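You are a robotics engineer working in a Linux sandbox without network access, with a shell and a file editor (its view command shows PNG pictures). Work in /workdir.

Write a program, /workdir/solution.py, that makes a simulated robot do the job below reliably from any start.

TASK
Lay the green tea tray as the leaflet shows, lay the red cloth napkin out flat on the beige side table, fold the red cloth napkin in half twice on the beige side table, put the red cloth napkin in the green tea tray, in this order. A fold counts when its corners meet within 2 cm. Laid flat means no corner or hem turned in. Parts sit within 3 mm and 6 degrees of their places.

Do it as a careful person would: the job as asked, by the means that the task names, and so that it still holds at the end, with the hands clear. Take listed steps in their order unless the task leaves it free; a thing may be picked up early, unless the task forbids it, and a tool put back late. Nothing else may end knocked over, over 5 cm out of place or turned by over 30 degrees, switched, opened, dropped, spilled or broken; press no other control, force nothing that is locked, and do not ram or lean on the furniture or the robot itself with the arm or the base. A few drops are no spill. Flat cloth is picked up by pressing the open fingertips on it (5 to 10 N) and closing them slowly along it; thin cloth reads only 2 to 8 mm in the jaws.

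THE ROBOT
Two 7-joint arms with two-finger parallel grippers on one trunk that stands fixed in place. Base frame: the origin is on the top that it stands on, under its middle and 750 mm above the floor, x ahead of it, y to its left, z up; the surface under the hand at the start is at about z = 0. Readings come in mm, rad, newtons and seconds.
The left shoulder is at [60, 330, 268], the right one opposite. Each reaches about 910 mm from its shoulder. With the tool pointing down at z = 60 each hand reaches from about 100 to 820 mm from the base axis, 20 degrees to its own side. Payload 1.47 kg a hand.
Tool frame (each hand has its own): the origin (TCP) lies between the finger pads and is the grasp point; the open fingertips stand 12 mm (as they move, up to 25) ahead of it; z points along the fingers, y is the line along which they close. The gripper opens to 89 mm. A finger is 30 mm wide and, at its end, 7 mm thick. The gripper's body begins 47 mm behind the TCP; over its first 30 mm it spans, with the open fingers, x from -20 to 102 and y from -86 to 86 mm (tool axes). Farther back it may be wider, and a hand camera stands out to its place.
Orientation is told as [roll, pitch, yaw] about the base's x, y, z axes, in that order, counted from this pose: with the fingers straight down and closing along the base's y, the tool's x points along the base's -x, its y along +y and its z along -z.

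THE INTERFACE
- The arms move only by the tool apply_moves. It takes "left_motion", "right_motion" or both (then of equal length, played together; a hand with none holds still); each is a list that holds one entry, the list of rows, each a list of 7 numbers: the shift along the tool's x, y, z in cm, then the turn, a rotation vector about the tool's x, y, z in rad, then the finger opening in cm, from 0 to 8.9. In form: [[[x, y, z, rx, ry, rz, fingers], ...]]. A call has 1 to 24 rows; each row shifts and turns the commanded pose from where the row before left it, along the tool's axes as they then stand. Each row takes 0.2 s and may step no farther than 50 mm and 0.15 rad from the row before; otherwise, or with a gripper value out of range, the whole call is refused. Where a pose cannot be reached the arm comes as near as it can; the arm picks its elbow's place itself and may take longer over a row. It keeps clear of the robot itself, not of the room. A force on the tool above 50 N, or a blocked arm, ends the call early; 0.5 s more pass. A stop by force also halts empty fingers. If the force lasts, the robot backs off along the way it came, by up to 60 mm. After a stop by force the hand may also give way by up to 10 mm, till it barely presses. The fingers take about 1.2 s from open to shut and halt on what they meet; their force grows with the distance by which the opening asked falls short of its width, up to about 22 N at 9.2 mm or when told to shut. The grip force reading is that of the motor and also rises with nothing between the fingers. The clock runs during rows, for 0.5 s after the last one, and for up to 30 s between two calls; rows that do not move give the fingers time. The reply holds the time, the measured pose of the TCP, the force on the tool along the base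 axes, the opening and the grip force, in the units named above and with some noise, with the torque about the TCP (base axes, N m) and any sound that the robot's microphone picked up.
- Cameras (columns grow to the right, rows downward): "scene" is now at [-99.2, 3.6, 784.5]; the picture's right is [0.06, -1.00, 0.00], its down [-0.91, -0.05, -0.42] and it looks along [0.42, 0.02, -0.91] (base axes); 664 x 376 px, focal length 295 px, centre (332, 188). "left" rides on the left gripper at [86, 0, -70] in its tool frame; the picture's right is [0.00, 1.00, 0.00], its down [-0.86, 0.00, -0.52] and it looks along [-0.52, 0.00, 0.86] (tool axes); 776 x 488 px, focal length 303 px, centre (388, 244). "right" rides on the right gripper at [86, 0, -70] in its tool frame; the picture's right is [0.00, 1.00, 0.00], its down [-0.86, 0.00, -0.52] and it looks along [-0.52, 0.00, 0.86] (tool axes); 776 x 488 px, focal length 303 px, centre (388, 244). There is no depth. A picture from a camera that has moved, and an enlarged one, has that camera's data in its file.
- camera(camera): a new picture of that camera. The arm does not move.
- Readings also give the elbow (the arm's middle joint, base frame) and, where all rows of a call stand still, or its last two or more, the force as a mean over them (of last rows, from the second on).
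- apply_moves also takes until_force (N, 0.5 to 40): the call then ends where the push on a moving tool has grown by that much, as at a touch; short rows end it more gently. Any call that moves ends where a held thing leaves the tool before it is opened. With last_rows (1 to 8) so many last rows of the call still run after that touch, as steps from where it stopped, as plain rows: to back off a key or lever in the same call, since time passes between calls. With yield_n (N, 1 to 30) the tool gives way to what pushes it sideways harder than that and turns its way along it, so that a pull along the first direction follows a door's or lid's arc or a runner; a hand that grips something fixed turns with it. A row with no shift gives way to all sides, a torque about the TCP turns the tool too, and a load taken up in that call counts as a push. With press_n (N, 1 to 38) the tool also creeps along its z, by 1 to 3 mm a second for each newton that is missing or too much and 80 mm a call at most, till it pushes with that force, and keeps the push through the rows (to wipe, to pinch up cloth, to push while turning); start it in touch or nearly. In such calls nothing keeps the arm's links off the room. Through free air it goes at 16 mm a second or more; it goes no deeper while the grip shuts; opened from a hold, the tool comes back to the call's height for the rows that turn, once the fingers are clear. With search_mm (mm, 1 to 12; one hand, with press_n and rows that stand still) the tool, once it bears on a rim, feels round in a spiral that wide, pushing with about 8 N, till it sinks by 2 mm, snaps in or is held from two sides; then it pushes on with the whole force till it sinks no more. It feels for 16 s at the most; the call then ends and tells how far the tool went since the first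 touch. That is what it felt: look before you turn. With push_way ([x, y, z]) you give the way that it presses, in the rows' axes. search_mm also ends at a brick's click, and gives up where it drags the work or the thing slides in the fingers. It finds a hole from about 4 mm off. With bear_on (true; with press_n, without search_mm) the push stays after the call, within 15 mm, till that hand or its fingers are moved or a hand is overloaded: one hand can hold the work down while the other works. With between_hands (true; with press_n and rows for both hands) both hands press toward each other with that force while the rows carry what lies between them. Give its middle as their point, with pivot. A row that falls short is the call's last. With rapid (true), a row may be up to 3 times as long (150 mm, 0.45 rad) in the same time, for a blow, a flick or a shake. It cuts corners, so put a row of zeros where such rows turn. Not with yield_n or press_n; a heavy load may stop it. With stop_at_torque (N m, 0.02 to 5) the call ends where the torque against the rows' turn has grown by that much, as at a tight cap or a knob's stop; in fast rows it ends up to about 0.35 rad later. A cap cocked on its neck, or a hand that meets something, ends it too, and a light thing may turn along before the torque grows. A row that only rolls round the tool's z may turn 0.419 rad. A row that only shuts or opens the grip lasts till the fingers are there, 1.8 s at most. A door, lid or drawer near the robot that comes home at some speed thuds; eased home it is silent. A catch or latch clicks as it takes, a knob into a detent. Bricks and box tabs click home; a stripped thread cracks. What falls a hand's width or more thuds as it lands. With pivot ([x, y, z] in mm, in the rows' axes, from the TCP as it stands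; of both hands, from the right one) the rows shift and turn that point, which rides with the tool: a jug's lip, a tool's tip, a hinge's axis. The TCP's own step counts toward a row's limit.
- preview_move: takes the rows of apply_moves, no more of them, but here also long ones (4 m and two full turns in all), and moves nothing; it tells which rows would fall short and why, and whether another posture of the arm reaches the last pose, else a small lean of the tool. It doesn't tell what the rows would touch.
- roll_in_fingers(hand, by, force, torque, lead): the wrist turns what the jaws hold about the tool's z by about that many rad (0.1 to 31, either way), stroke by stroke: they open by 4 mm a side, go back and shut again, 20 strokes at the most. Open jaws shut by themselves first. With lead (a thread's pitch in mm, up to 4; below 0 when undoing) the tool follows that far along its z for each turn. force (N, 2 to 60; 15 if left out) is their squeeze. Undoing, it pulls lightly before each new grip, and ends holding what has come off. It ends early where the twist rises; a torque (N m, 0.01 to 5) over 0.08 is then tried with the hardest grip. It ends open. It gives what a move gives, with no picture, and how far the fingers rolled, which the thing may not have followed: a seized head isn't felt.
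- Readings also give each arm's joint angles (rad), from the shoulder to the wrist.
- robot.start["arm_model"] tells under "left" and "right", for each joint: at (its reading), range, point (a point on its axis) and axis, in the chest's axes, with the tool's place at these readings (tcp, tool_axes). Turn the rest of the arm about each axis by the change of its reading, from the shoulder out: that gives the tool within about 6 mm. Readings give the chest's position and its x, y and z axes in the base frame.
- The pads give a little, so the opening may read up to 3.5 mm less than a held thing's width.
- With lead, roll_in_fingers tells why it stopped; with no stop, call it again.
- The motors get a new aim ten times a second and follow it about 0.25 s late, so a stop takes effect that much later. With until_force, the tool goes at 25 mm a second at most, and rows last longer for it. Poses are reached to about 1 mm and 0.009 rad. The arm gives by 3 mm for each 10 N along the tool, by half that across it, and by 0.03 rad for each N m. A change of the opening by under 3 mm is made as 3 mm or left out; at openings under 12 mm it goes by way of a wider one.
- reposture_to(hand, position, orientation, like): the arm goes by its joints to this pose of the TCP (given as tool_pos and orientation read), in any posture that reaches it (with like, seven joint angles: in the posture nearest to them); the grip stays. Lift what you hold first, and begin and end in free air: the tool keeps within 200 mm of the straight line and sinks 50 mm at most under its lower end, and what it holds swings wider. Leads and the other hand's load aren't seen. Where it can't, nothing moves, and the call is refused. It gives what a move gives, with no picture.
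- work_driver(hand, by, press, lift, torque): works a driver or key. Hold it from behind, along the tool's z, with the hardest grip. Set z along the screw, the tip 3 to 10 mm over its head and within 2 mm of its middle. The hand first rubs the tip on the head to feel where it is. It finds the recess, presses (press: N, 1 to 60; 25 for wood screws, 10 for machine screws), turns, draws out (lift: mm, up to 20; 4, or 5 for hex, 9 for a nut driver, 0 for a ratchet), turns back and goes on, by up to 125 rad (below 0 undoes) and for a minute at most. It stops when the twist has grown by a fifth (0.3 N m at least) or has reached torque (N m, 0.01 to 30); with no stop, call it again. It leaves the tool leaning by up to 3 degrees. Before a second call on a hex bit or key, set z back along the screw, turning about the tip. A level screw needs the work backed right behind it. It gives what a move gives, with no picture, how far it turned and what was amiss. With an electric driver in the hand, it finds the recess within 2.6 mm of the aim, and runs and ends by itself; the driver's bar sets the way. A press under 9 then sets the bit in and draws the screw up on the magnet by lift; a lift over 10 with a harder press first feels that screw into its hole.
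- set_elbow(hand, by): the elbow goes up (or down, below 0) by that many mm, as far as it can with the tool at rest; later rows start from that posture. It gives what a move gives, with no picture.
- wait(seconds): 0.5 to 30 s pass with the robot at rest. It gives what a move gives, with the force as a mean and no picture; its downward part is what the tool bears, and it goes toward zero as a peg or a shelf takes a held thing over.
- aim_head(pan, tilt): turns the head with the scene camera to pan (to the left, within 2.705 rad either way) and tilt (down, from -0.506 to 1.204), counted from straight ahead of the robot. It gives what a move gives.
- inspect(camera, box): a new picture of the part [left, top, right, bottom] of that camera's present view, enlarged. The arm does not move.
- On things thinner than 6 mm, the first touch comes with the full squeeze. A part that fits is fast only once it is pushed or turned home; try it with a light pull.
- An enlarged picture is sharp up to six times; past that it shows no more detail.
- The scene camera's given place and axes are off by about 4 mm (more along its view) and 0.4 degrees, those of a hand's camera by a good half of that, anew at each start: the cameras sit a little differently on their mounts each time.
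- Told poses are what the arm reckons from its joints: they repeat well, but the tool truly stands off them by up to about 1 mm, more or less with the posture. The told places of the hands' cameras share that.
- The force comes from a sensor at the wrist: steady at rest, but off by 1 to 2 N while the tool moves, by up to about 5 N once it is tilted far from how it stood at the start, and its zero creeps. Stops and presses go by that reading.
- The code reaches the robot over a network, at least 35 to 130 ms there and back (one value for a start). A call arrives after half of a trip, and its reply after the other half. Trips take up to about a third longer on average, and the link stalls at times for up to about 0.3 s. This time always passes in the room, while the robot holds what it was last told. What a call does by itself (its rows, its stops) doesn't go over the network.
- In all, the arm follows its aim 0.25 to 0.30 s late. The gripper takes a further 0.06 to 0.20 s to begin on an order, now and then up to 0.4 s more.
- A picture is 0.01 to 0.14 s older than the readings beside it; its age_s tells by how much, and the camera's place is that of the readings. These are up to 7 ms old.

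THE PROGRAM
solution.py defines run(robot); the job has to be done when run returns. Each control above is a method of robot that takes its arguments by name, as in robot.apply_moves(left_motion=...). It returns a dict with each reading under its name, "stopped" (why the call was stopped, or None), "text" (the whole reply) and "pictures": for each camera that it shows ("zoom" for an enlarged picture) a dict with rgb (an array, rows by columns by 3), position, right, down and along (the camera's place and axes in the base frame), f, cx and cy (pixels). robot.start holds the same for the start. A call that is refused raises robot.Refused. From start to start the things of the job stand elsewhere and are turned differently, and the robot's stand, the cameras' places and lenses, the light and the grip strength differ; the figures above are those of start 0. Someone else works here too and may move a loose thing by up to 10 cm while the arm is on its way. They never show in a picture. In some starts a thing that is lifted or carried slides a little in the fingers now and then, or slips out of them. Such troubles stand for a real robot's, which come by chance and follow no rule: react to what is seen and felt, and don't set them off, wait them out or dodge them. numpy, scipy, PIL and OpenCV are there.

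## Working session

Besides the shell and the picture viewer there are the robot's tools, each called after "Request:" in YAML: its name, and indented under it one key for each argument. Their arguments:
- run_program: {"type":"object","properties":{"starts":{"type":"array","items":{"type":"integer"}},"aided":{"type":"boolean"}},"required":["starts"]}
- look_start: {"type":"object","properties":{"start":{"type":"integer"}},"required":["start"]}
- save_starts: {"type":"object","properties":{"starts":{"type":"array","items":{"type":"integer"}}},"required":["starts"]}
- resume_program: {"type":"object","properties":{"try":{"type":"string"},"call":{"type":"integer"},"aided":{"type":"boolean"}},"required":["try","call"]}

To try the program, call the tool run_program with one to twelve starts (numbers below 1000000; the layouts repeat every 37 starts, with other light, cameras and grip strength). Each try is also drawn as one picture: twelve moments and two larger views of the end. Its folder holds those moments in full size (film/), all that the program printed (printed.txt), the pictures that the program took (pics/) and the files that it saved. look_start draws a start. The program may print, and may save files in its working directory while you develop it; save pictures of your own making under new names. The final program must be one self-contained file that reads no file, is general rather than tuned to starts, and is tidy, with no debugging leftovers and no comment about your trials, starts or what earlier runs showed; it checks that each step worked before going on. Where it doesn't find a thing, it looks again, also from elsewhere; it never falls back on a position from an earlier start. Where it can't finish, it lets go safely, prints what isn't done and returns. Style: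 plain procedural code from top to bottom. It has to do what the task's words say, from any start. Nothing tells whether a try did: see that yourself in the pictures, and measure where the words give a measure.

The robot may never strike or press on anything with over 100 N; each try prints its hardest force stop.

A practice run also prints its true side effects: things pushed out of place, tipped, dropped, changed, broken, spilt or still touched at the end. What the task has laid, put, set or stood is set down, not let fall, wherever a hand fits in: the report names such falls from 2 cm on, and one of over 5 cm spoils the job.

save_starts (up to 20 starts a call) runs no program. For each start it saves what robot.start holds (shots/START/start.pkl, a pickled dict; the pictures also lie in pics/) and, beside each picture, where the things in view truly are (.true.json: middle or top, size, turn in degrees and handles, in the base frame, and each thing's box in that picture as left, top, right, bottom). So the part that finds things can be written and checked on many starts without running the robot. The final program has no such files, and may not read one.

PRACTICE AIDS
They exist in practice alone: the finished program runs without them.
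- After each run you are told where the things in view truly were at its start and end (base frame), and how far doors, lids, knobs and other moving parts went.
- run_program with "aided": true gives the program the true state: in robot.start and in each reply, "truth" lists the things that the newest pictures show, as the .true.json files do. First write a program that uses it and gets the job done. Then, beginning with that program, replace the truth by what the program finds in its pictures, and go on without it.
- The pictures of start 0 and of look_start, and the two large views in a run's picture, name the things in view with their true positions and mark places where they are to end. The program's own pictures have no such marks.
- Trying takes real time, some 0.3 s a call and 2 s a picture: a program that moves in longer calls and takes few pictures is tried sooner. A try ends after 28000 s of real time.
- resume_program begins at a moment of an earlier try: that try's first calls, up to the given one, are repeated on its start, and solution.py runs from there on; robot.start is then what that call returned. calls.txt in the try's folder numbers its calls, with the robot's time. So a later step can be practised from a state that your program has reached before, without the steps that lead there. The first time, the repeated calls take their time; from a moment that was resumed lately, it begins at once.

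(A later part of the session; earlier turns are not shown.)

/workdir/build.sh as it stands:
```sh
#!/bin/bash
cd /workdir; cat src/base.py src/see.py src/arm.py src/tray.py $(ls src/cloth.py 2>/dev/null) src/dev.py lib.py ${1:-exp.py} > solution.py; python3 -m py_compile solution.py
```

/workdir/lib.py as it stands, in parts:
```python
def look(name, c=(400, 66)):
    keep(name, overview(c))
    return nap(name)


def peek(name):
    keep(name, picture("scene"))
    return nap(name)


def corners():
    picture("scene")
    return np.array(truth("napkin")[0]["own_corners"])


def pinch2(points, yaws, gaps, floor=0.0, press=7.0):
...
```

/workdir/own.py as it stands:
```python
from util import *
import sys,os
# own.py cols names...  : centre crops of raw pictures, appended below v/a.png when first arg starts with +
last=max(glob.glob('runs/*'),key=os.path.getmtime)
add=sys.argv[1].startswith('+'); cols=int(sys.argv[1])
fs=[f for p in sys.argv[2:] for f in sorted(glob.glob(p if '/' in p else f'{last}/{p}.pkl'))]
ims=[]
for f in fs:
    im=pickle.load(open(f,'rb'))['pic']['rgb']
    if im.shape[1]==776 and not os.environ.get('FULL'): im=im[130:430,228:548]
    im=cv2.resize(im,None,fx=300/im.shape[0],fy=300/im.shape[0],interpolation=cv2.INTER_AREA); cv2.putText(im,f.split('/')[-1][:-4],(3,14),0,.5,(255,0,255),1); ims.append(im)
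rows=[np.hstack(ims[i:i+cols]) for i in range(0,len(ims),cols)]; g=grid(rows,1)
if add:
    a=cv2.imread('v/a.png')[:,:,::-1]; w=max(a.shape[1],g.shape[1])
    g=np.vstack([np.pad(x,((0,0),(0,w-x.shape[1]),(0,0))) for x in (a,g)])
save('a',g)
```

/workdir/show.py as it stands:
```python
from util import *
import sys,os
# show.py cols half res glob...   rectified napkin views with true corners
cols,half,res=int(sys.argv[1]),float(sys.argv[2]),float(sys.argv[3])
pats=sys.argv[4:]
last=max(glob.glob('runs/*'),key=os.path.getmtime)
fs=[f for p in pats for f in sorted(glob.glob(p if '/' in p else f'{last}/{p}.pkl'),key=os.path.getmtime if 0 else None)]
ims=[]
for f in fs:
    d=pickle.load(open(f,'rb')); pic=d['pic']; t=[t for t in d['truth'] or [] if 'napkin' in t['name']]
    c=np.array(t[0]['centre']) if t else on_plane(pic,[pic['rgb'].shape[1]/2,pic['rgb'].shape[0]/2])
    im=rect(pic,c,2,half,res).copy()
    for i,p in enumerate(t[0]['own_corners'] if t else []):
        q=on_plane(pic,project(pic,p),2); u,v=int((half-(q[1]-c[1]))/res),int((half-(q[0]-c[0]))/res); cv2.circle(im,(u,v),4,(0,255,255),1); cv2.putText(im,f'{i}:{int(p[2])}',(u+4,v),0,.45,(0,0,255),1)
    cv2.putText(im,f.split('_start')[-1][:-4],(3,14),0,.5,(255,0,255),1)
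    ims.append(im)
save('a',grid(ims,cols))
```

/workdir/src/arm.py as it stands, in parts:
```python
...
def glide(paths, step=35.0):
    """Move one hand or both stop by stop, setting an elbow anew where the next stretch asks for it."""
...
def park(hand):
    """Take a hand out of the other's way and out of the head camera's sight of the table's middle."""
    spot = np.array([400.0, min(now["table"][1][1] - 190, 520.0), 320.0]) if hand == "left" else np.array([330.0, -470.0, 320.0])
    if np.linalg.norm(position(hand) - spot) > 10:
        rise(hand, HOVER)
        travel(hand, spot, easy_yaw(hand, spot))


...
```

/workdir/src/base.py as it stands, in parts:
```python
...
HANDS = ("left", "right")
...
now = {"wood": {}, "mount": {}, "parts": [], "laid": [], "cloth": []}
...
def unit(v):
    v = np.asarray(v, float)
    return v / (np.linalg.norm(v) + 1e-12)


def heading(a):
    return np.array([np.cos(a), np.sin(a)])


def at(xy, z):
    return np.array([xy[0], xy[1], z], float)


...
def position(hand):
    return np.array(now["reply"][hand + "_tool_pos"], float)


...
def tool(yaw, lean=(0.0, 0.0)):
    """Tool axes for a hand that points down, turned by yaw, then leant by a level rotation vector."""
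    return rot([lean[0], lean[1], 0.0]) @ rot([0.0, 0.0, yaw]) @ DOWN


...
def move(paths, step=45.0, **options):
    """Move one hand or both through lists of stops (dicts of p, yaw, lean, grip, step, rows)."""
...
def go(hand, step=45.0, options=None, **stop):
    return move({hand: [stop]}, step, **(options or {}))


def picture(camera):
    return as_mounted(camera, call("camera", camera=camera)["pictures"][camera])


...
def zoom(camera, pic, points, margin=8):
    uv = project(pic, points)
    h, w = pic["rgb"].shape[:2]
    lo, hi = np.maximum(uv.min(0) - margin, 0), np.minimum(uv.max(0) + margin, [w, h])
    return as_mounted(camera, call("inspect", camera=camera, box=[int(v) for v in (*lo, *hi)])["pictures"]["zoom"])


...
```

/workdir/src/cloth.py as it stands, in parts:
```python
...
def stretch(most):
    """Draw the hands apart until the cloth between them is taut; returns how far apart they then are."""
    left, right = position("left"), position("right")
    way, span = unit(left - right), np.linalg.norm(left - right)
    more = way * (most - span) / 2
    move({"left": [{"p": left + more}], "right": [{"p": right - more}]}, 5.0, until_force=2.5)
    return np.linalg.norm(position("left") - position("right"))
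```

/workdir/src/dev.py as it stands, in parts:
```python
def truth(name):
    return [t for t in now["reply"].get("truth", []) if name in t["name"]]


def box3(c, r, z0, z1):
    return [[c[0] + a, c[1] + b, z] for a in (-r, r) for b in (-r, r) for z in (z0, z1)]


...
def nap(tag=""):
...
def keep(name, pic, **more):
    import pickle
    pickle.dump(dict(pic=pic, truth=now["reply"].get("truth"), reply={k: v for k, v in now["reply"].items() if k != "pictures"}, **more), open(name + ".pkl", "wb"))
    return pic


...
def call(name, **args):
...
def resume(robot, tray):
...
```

View /workdir/v/a.png

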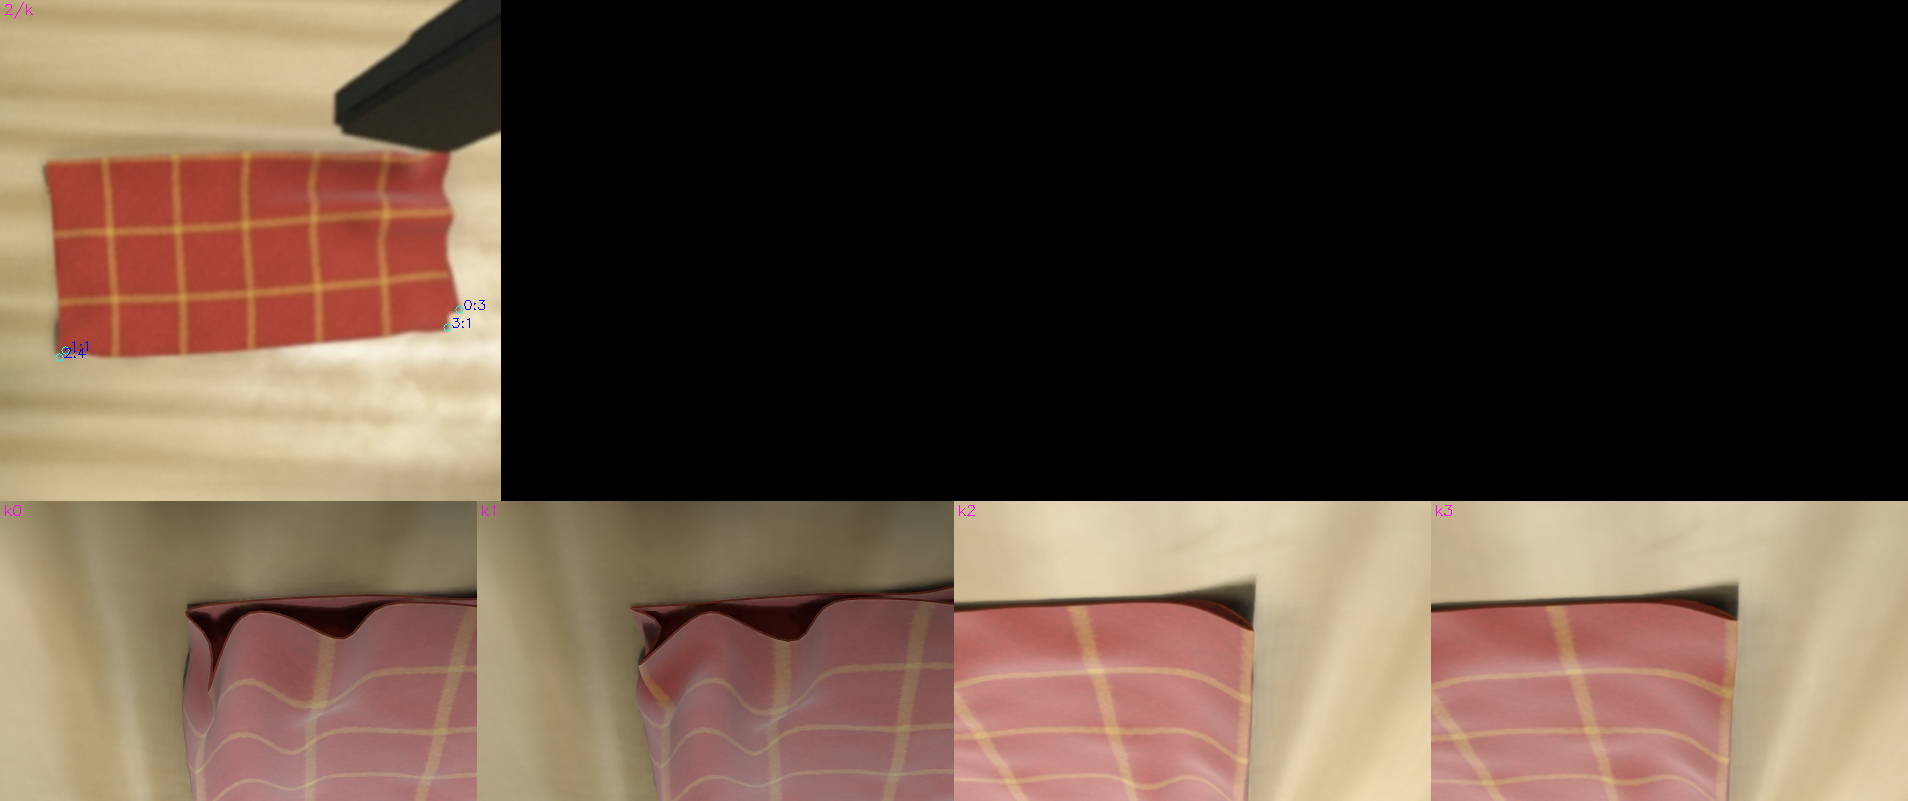

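```bash
cd /workdir
cat >> lib.py <<'EOF'

def fold1(name, s, path, lean=0.0, bias=0.0, gap=36.0):
    a, b = np.array([462.0, 229.0]), np.array([428.0, -76.0])
    u = unit(a - b)
    yaw = np.arctan2(u[1], u[0])
    shift = -s * bias * heading(yaw - np.pi / 2)
    pts = {"left": a - 12 * u + shift, "right": b + 12 * u + shift}
    pinch2(pts, {"left": yaw - np.pi, "right": yaw}, {"left": gap, "right": gap})
    half = np.linalg.norm(pts["left"] - pts["right"]) / 2
    x0 = 470 - s * 90
    glide({h: [{"p": at(pts[h], 120)}, {"p": [x0, 60 + k * half, 205], "turn": np.pi / 2 - yaw}] for h, k in zip(HANDS, (1, -1))}, 25)
    L = stretch(330)
    peek(name + "_hang")
    half = L / 2 - 3
    glide({h: [{"p": [x0 + s * x, 60 + k * half, z], "lean": (0, s * lean * t)} for x, z, t in path] for h, k in zip(HANDS, (1, -1))}, 25)
    peek(name + "_laid")
    move({h: [{"grip": 22.0, "rows": 2}] for h in HANDS})
    move({h: [{"p": position(h) + [s * 25, 0, 25], "step": 12}, {"p": position(h) + [s * 25, 0, 100], "lean": (0, 0)}] for h in HANDS})
    return look(name)


def fold2(name, p, yaw, s, path, lean=0.0, gap=40.0):
    park("left")
    pinch2({"right": p}, {"right": yaw}, {"right": gap})
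    x0 = 440 - s * 90
    glide({"right": [{"p": at(p, 120)}, {"p": at(p, 205)}, {"p": [x0, 20, 205], "yaw": np.pi / 2}]}, 25)
    keep(name + "_hang", zoom("scene", picture("scene"), box3((x0, 20), 120, 20, 220)))
    nap("hang")
    glide({"right": [{"p": [x0 + s * x, 20, z], "lean": (0, s * lean * t)} for x, z, t in path]}, 25)
    peek(name + "_laid")
    go("right", grip=22.0, rows=2)
    move({"right": [{"p": position("right") + [s * 25, 0, 25], "step": 12}, {"p": position("right") + [s * 25, 0, 100], "lean": (0, 0)}]})
    return look(name)


def middle(c, bias=0.0):
    a, b = (c[1] + c[2])[:2] / 2, (c[0] + c[3])[:2] / 2
    u = unit(a - b)
    n = np.array([u[1], -u[0]])
    n = n * np.sign(n @ (np.array(truth("napkin")[0]["centre"][:2]) - a))
    return (a + b) / 2 + 70 * n + bias * u, np.arctan2(n[1], n[0])

EOF
cat > exp.py <<'EOF'

def run(robot):
    resume(robot, (372, -434))
    call("aim_head", pan=0.1, tilt=1.0)
    path = ((5, 178, 0), (45, 138, 0), (105, 78, 0), (150, 52, 0), (175, 50, 0))
    c = fold1("m1", 1, path, bias=2)
    p, way = middle(c)
    fold2("m2", p, way + np.pi, 1, path)
    print(now["reply"]["clock"])
EOF
./build.sh;  python3 -c "
from util import *
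print(tool(0,(0,0.5))[:,2])"
```

```text
[-0.48  0.   -0.88]
```

Request:
resume_program:
  try: "runs/022_start2"
  call: 392
  aided: true

```text
start 2: the program ran to its end; ended at 738 s after 49 calls; force stops 0; side effects: none; picture: runs/029_start2/film.png
truly, at the start (base frame, mm): wooden cup holder middle [394.0, 416.0, 8.0], turned -95.0 degrees; white tea beaker middle [663.0, 183.0, 38.0], turned -81.0 degrees; wooden cup holder middle [434.0, 253.0, 8.0], turned -144.0 degrees; white tea beaker middle [650.0, 344.0, 38.0], turned 70.0 degrees; brass sugar pot middle [401.0, 145.0, 24.0], turned -94.0 degrees; sugar pot lid middle [567.0, 171.0, 15.0], turned -111.0 degrees; red cloth napkin middle [244.0, 211.0, 25.0], its own corners [[282.0, 228.0, 1.0], [317.0, 132.0, 1.0], [291.0, 229.0, 40.0], [139.0, 255.0, 2.0]], 19% lying open; beige side table top [347.0, -104.0, 0.0], turned -90.0 degrees; tea tray top [372.0, -434.0, 4.0], turned -90.0 degrees; green tea tray middle [372.0, -434.0, 10.0], turned -90.0 degrees
truly, at the end (base frame, mm): wooden cup holder middle [479.0, -356.0, 12.0], turned -35.0 degrees; white tea beaker middle [481.0, -513.0, 47.0], turned 13.0 degrees; wooden cup holder middle [480.0, -513.0, 12.0], turned -64.0 degrees; white tea beaker middle [480.0, -355.0, 47.0], turned 142.0 degrees; brass sugar pot middle [480.0, -434.0, 28.0], turned 172.0 degrees; sugar pot lid middle [480.0, -434.0, 60.0], turned 156.0 degrees; red cloth napkin middle [464.0, 18.0, 9.0], its own corners [[382.0, 77.0, 10.0], [406.0, 74.0, 13.0], [420.0, 90.0, 13.0], [392.0, 96.0, 1.0]], 24% lying open; beige side table top [347.0, -104.0, 0.0], turned -90.0 degrees; tea tray top [373.0, -434.0, 4.0], turned -90.0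 degrees; green tea tray middle [373.0, -434.0, 10.0], turned -90.0 degrees; tea tray leaflet middle [649.0, -489.0, 133.0], turned -91.0 degrees
pinched {'left': (2.3, 3.3, [456.4, 217.5, 38.7]), 'right': (2.3, 3.1, [426.1, -65.7, 38.7])} 674.3
m1_hang nap [[380, -103, 41], [392, 211, 45], [374, 214, 39], [380, -96, 39]] top 195.0 open 0.06 {}
m1_laid nap [[428, -103, 4], [423, 211, 1], [420, 216, 5], [419, -96, 2]] top 40.0 open 0.46 {}
m1 nap [[428, -103, 4], [423, 211, 1], [420, 215, 5], [419, -96, 1]] top 16.0 open 0.5 {}
pinched {'right': (3.4, 5.1, [490.8, 56.2, 36.4])} 716.2
hang nap [[360, 79, 34], [360, 77, 36], [387, 92, 45], [358, 78, 42]] top 195.0 open 0.09 {}
m2_laid nap [[383, 78, 10], [406, 75, 13], [420, 90, 13], [393, 97, 1]] top 40.0 open 0.23 {}
m2 nap [[382, 77, 10], [406, 74, 13], [420, 90, 13], [392, 96, 1]] top 25.0 open 0.24 {}
737.6
```

```bash
cd /workdir && cat > exp.py <<'EOF'

def run(robot):
    resume(robot, (372, -434))
    call("aim_head", pan=0.1, tilt=1.0)
    path = ((5, 176, 0.2), (45, 134, 0.5), (105, 72, 0.9), (140, 42, 1), (165, 36, 1))
    c = fold1("n1", -1, path, lean=0.7, bias=0)
    p, way = middle(c)
    fold2("n2", p, way, -1, path, lean=0.7)
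    print(now["reply"]["clock"])
EOF
./build.sh
```

```text
(no output)
```

Request:
resume_program:
  try: "runs/022_start2"
  call: 392
  aided: true

```text
start 2: the program crashed; ended at 710 s after 34 calls; force stops 0; side effects: none; picture: runs/030_start2/film.png
truly, at the start (base frame, mm): wooden cup holder middle [394.0, 416.0, 8.0], turned -95.0 degrees; white tea beaker middle [663.0, 183.0, 38.0], turned -81.0 degrees; wooden cup holder middle [434.0, 253.0, 8.0], turned -144.0 degrees; white tea beaker middle [650.0, 344.0, 38.0], turned 70.0 degrees; brass sugar pot middle [401.0, 145.0, 24.0], turned -94.0 degrees; sugar pot lid middle [567.0, 171.0, 15.0], turned -111.0 degrees; red cloth napkin middle [244.0, 211.0, 25.0], its own corners [[282.0, 228.0, 1.0], [317.0, 132.0, 1.0], [291.0, 229.0, 40.0], [139.0, 255.0, 2.0]], 19% lying open; beige side table top [347.0, -104.0, 0.0], turned -90.0 degrees; tea tray top [372.0, -434.0, 4.0], turned -90.0 degrees; green tea tray middle [372.0, -434.0, 10.0], turned -90.0 degrees
truly, at the end (base frame, mm): wooden cup holder middle [479.0, -356.0, 12.0], turned -35.0 degrees; white tea beaker middle [481.0, -513.0, 47.0], turned 13.0 degrees; wooden cup holder middle [480.0, -513.0, 12.0], turned -64.0 degrees; white tea beaker middle [480.0, -355.0, 47.0], turned 142.0 degrees; brass sugar pot middle [480.0, -434.0, 28.0], turned 172.0 degrees; sugar pot lid middle [480.0, -434.0, 60.0], turned 156.0 degrees; red cloth napkin middle [476.0, 59.0, 1.0], its own corners [[548.0, -102.0, 1.0], [546.0, 212.0, 14.0], [549.0, 215.0, 1.0], [550.0, -95.0, 1.0]], 53% lying open; beige side table top [347.0, -104.0, 0.0], turned -90.0 degrees; tea tray top [373.0, -434.0, 4.0], turned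 -90.0 degrees; green tea tray middle [373.0, -434.0, 10.0], turned -90.0 degrees; tea tray leaflet middle [649.0, -489.0, 133.0], turned -91.0 degrees
pinched {'left': (2.3, 3.0, [459.0, 217.6, 37.4]), 'right': (2.3, 3.7, [427.6, -64.1, 37.1])} 674.0
n1_hang nap [[563, -102, 41], [577, 212, 47], [558, 215, 40], [563, -95, 39]] top 196.0 open 0.07 {}
n1_laid nap [[548, -102, 1], [545, 212, 14], [549, 216, 1], [550, -95, 1]] top 28.0 open 0.51 {}
n1 nap [[548, -102, 1], [546, 212, 14], [549, 215, 1], [550, -95, 1]] top 14.0 open 0.53 {}
Traceback (most recent call last):
  File "solution.py", line 1210, in run
    fold2("n2", p, way, -1, path, lean=0.7)
    ~~~~~^^^^^^^^^^^^^^^^^^^^^^^^^^^^^^^^^^
  File "solution.py", line 1183, in fold2
    park("left")
    ~~~~^^^^^^^^
  File "solution.py", line 615, in park
    travel(hand, spot, easy_yaw(hand, spot))
    ~~~~~~^^^^^^^^^^^^^^^^^^^^^^^^^^^^^^^^^^
  File "solution.py", line 602, in travel
    raise RuntimeError(f"the {hand} arm is held up on its way")
RuntimeError: the left arm is held up on its way
```

```bash
cd /workdir && python3 show.py 4 180 0.8 'runs/029*/m?.pkl' 'runs/030*/n?.pkl' && FULL=1 python3 own.py +4 'runs/029*/m2_hang.pkl' 'runs/030*/n2_hang.pkl'; cat runs/030*/log.txt; tail -n2 runs/029*/calls.txt runs/030*/calls.txt
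```

```text
680 elbow left -100.89 -16.61 [554.4 205.3 176. ] [ 0.05  0.1   0.21  2.12 -0.08  0.79  1.89] [-0.49  0.14  0.77  2.11 -0.19  0.8   1.96]
682 elbow left -31.27 13.02 [554.3 205.3 176. ] [-0.44  0.13  0.72  2.11 -0.17  0.8   1.95] [-0.58  0.15  0.86  2.11 -0.21  0.81  1.98]
682 elbow left 1.79 14.53 [554.3 205.1 176.1] [-0.55  0.14  0.83  2.11 -0.2   0.81  1.97] [-0.68  0.17  0.97  2.11 -0.25  0.81  2.01]
683 elbow right -60.87 -56.87 [554.6 -85.4 175.4] [ 0.32  0.24  0.17  1.93 -0.14  0.85  2.14] None
685 elbow right -101.06 -93.67 [515.7 -85.8 135. ] [ 0.4   0.12  0.12  2.29 -0.43  0.47  2.45] [-0.15  0.16  0.68  2.27 -0.58  0.5   2.56]
686 elbow right -93.64 -89.64 [516.5 -86.  135.7] [-0.1   0.15  0.63  2.27 -0.56  0.51  2.54] None
690 elbow left 6.97 10.97 [455.  204.7  72.9] [-1.35 -0.48  1.65  2.84 -0.56 -0.41  2.62] None
700 TEXT apply_moves ['left hand out of reach, approached as far as the arm can: row 9 (row 9: joint 3, 5 at its end (1 is at the shoulder); short by 12.0 mm and 0.105 rad)']
706 TEXT apply_moves ['left hand out of reach, approached as far as the arm can: row 5 (row 5: joint 5, 6 at its end (1 is at the shoulder); short by 6.0 mm and 0.017 rad)']
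707 TEXT apply_moves ['left hand out of reach, approached as far as the arm can: row 1 (row 1: joint 5, 6 at its end (1 is at the shoulder); short by 6.0 mm and 0.017 rad)']
709 TEXT apply_moves ['left hand out of reach, approached as far as the arm can: row 4 (row 4: joint 3, 5 at its end (1 is at the shoulder); short by 10.0 mm and 0.035 rad)']
710 TEXT apply_moves ['left hand out of reach, approached as far as the arm can: row 1 (row 1: joint 3, 5 at its end (1 is at the shoulder); short by 20.0 mm and 0.07 rad)']
==> runs/029_start2/calls.txt <==
440 737.6 s apply_moves
441 737.6 s camera

==> runs/030_start2/calls.txt <==
425 708.9 s apply_moves
426 709.7 s apply_moves
```

View /workdir/v/a.png

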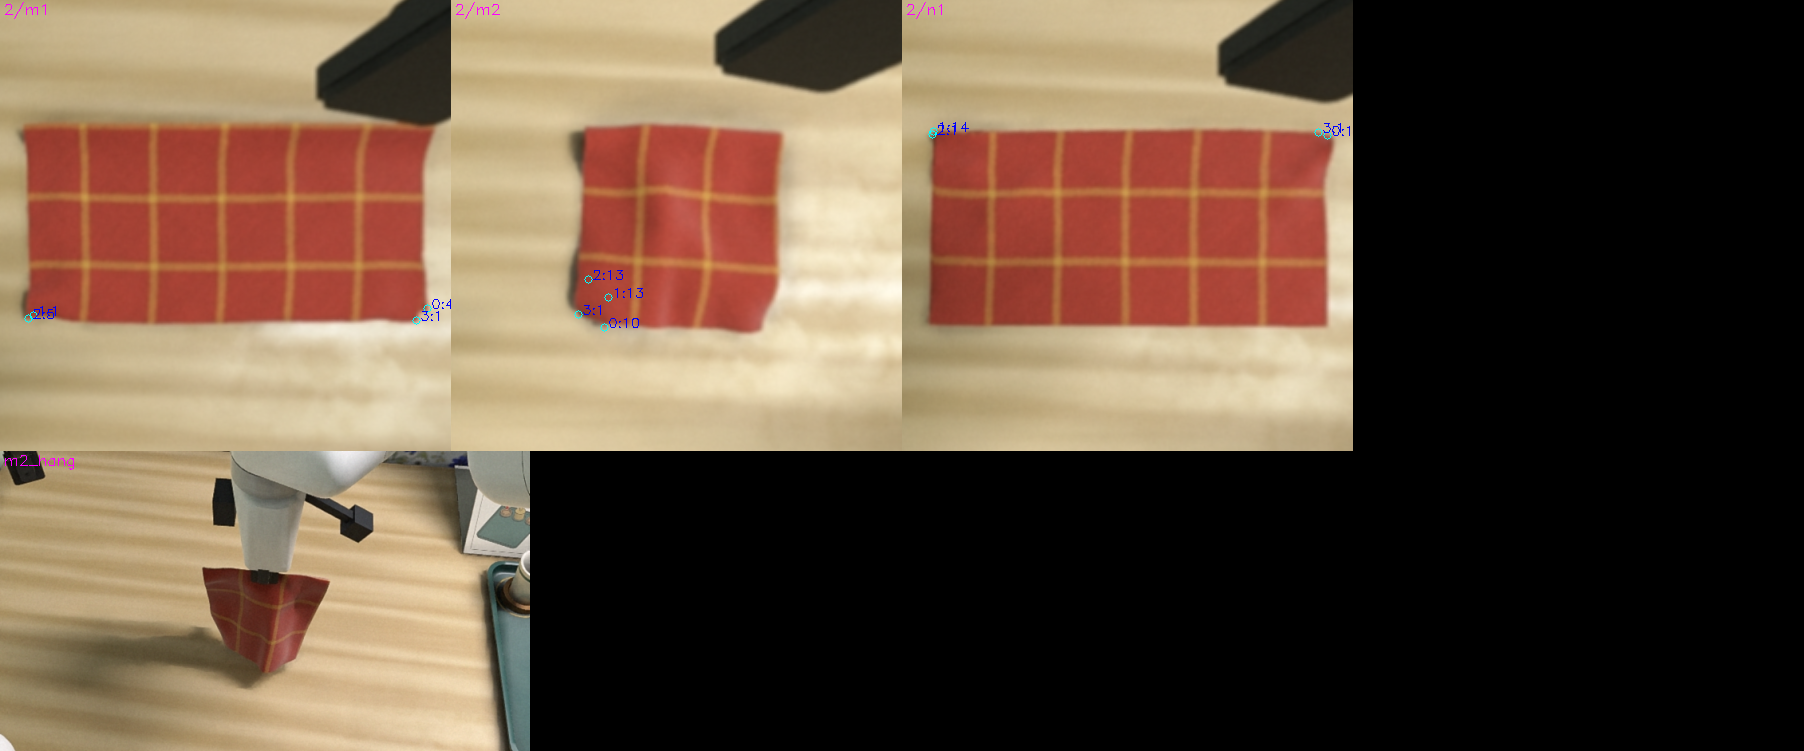

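```bash
cd /workdir
grep -n camera runs/029_start2/calls.txt | tail -8; cat > exp.py <<'EOF'

def run(robot):
    resume(robot, (372, -434))
    call("aim_head", pan=0.1, tilt=1.0)
    c = corners()
    p, way = middle(c)
    park("left")
    pinch2({"right": p}, {"right": way + np.pi}, {"right": 38.0})
    u = heading(way - np.pi / 2)
    for k, (x, z) in enumerate(((0, 125), (70, 130), (140, 115), (200, 80), (250, 55), (290, 52))):
        glide({"right": [{"p": at(p + x * u, z)}]}, 20)
        keep(f"p_hang{k}", zoom("scene", picture("scene"), box3(p + 120 * u, 200, 0, 100)))
        nap("hang")
    go("right", grip=22.0, rows=2)
    move({"right": [{"p": position("right") + at(25 * u, 25), "step": 12}, {"p": position("right") + at(25 * u, 100)}]})
    look("p2", (450, -100))
    print(now["reply"]["clock"])
EOF
./build.sh
```

```text
380:380 625.2 s camera
387:387 633.7 s camera
406:406 678.9 s camera
412:412 685.3 s camera
417:417 694.2 s camera
429:429 722.2 s camera
436:436 728.1 s camera
441:441 737.6 s camera
```

```bash
cd /workdir && ls && cat build.sh && wc -l src/*.py && cat src/exp.py && cat src/lib.py
```

```text
__pycache__
build.sh
exp.py
kin.py
last.sh
leaf.py
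lib.py
mont.py
own.py
pics
runs
sheet.py
shots
show.py
side.sh
solution.py
src
start0
t1.py
t2.py
t3.py
t4.py
t5.py
t6.py
t7.py
t8.py
t9.py
tl.py
util.py
v
#!/bin/bash
cd /workdir; cat src/base.py src/see.py src/arm.py src/tray.py $(ls src/cloth.py 2>/dev/null) src/dev.py lib.py ${1:-exp.py} > solution.py; python3 -m py_compile solution.py
  183 src/arm.py
  215 src/base.py
   38 src/cloth.py
   81 src/dev.py
  222 src/see.py
  304 src/tray.py
 1043 totalcat: src/exp.py: No such file or directory
```

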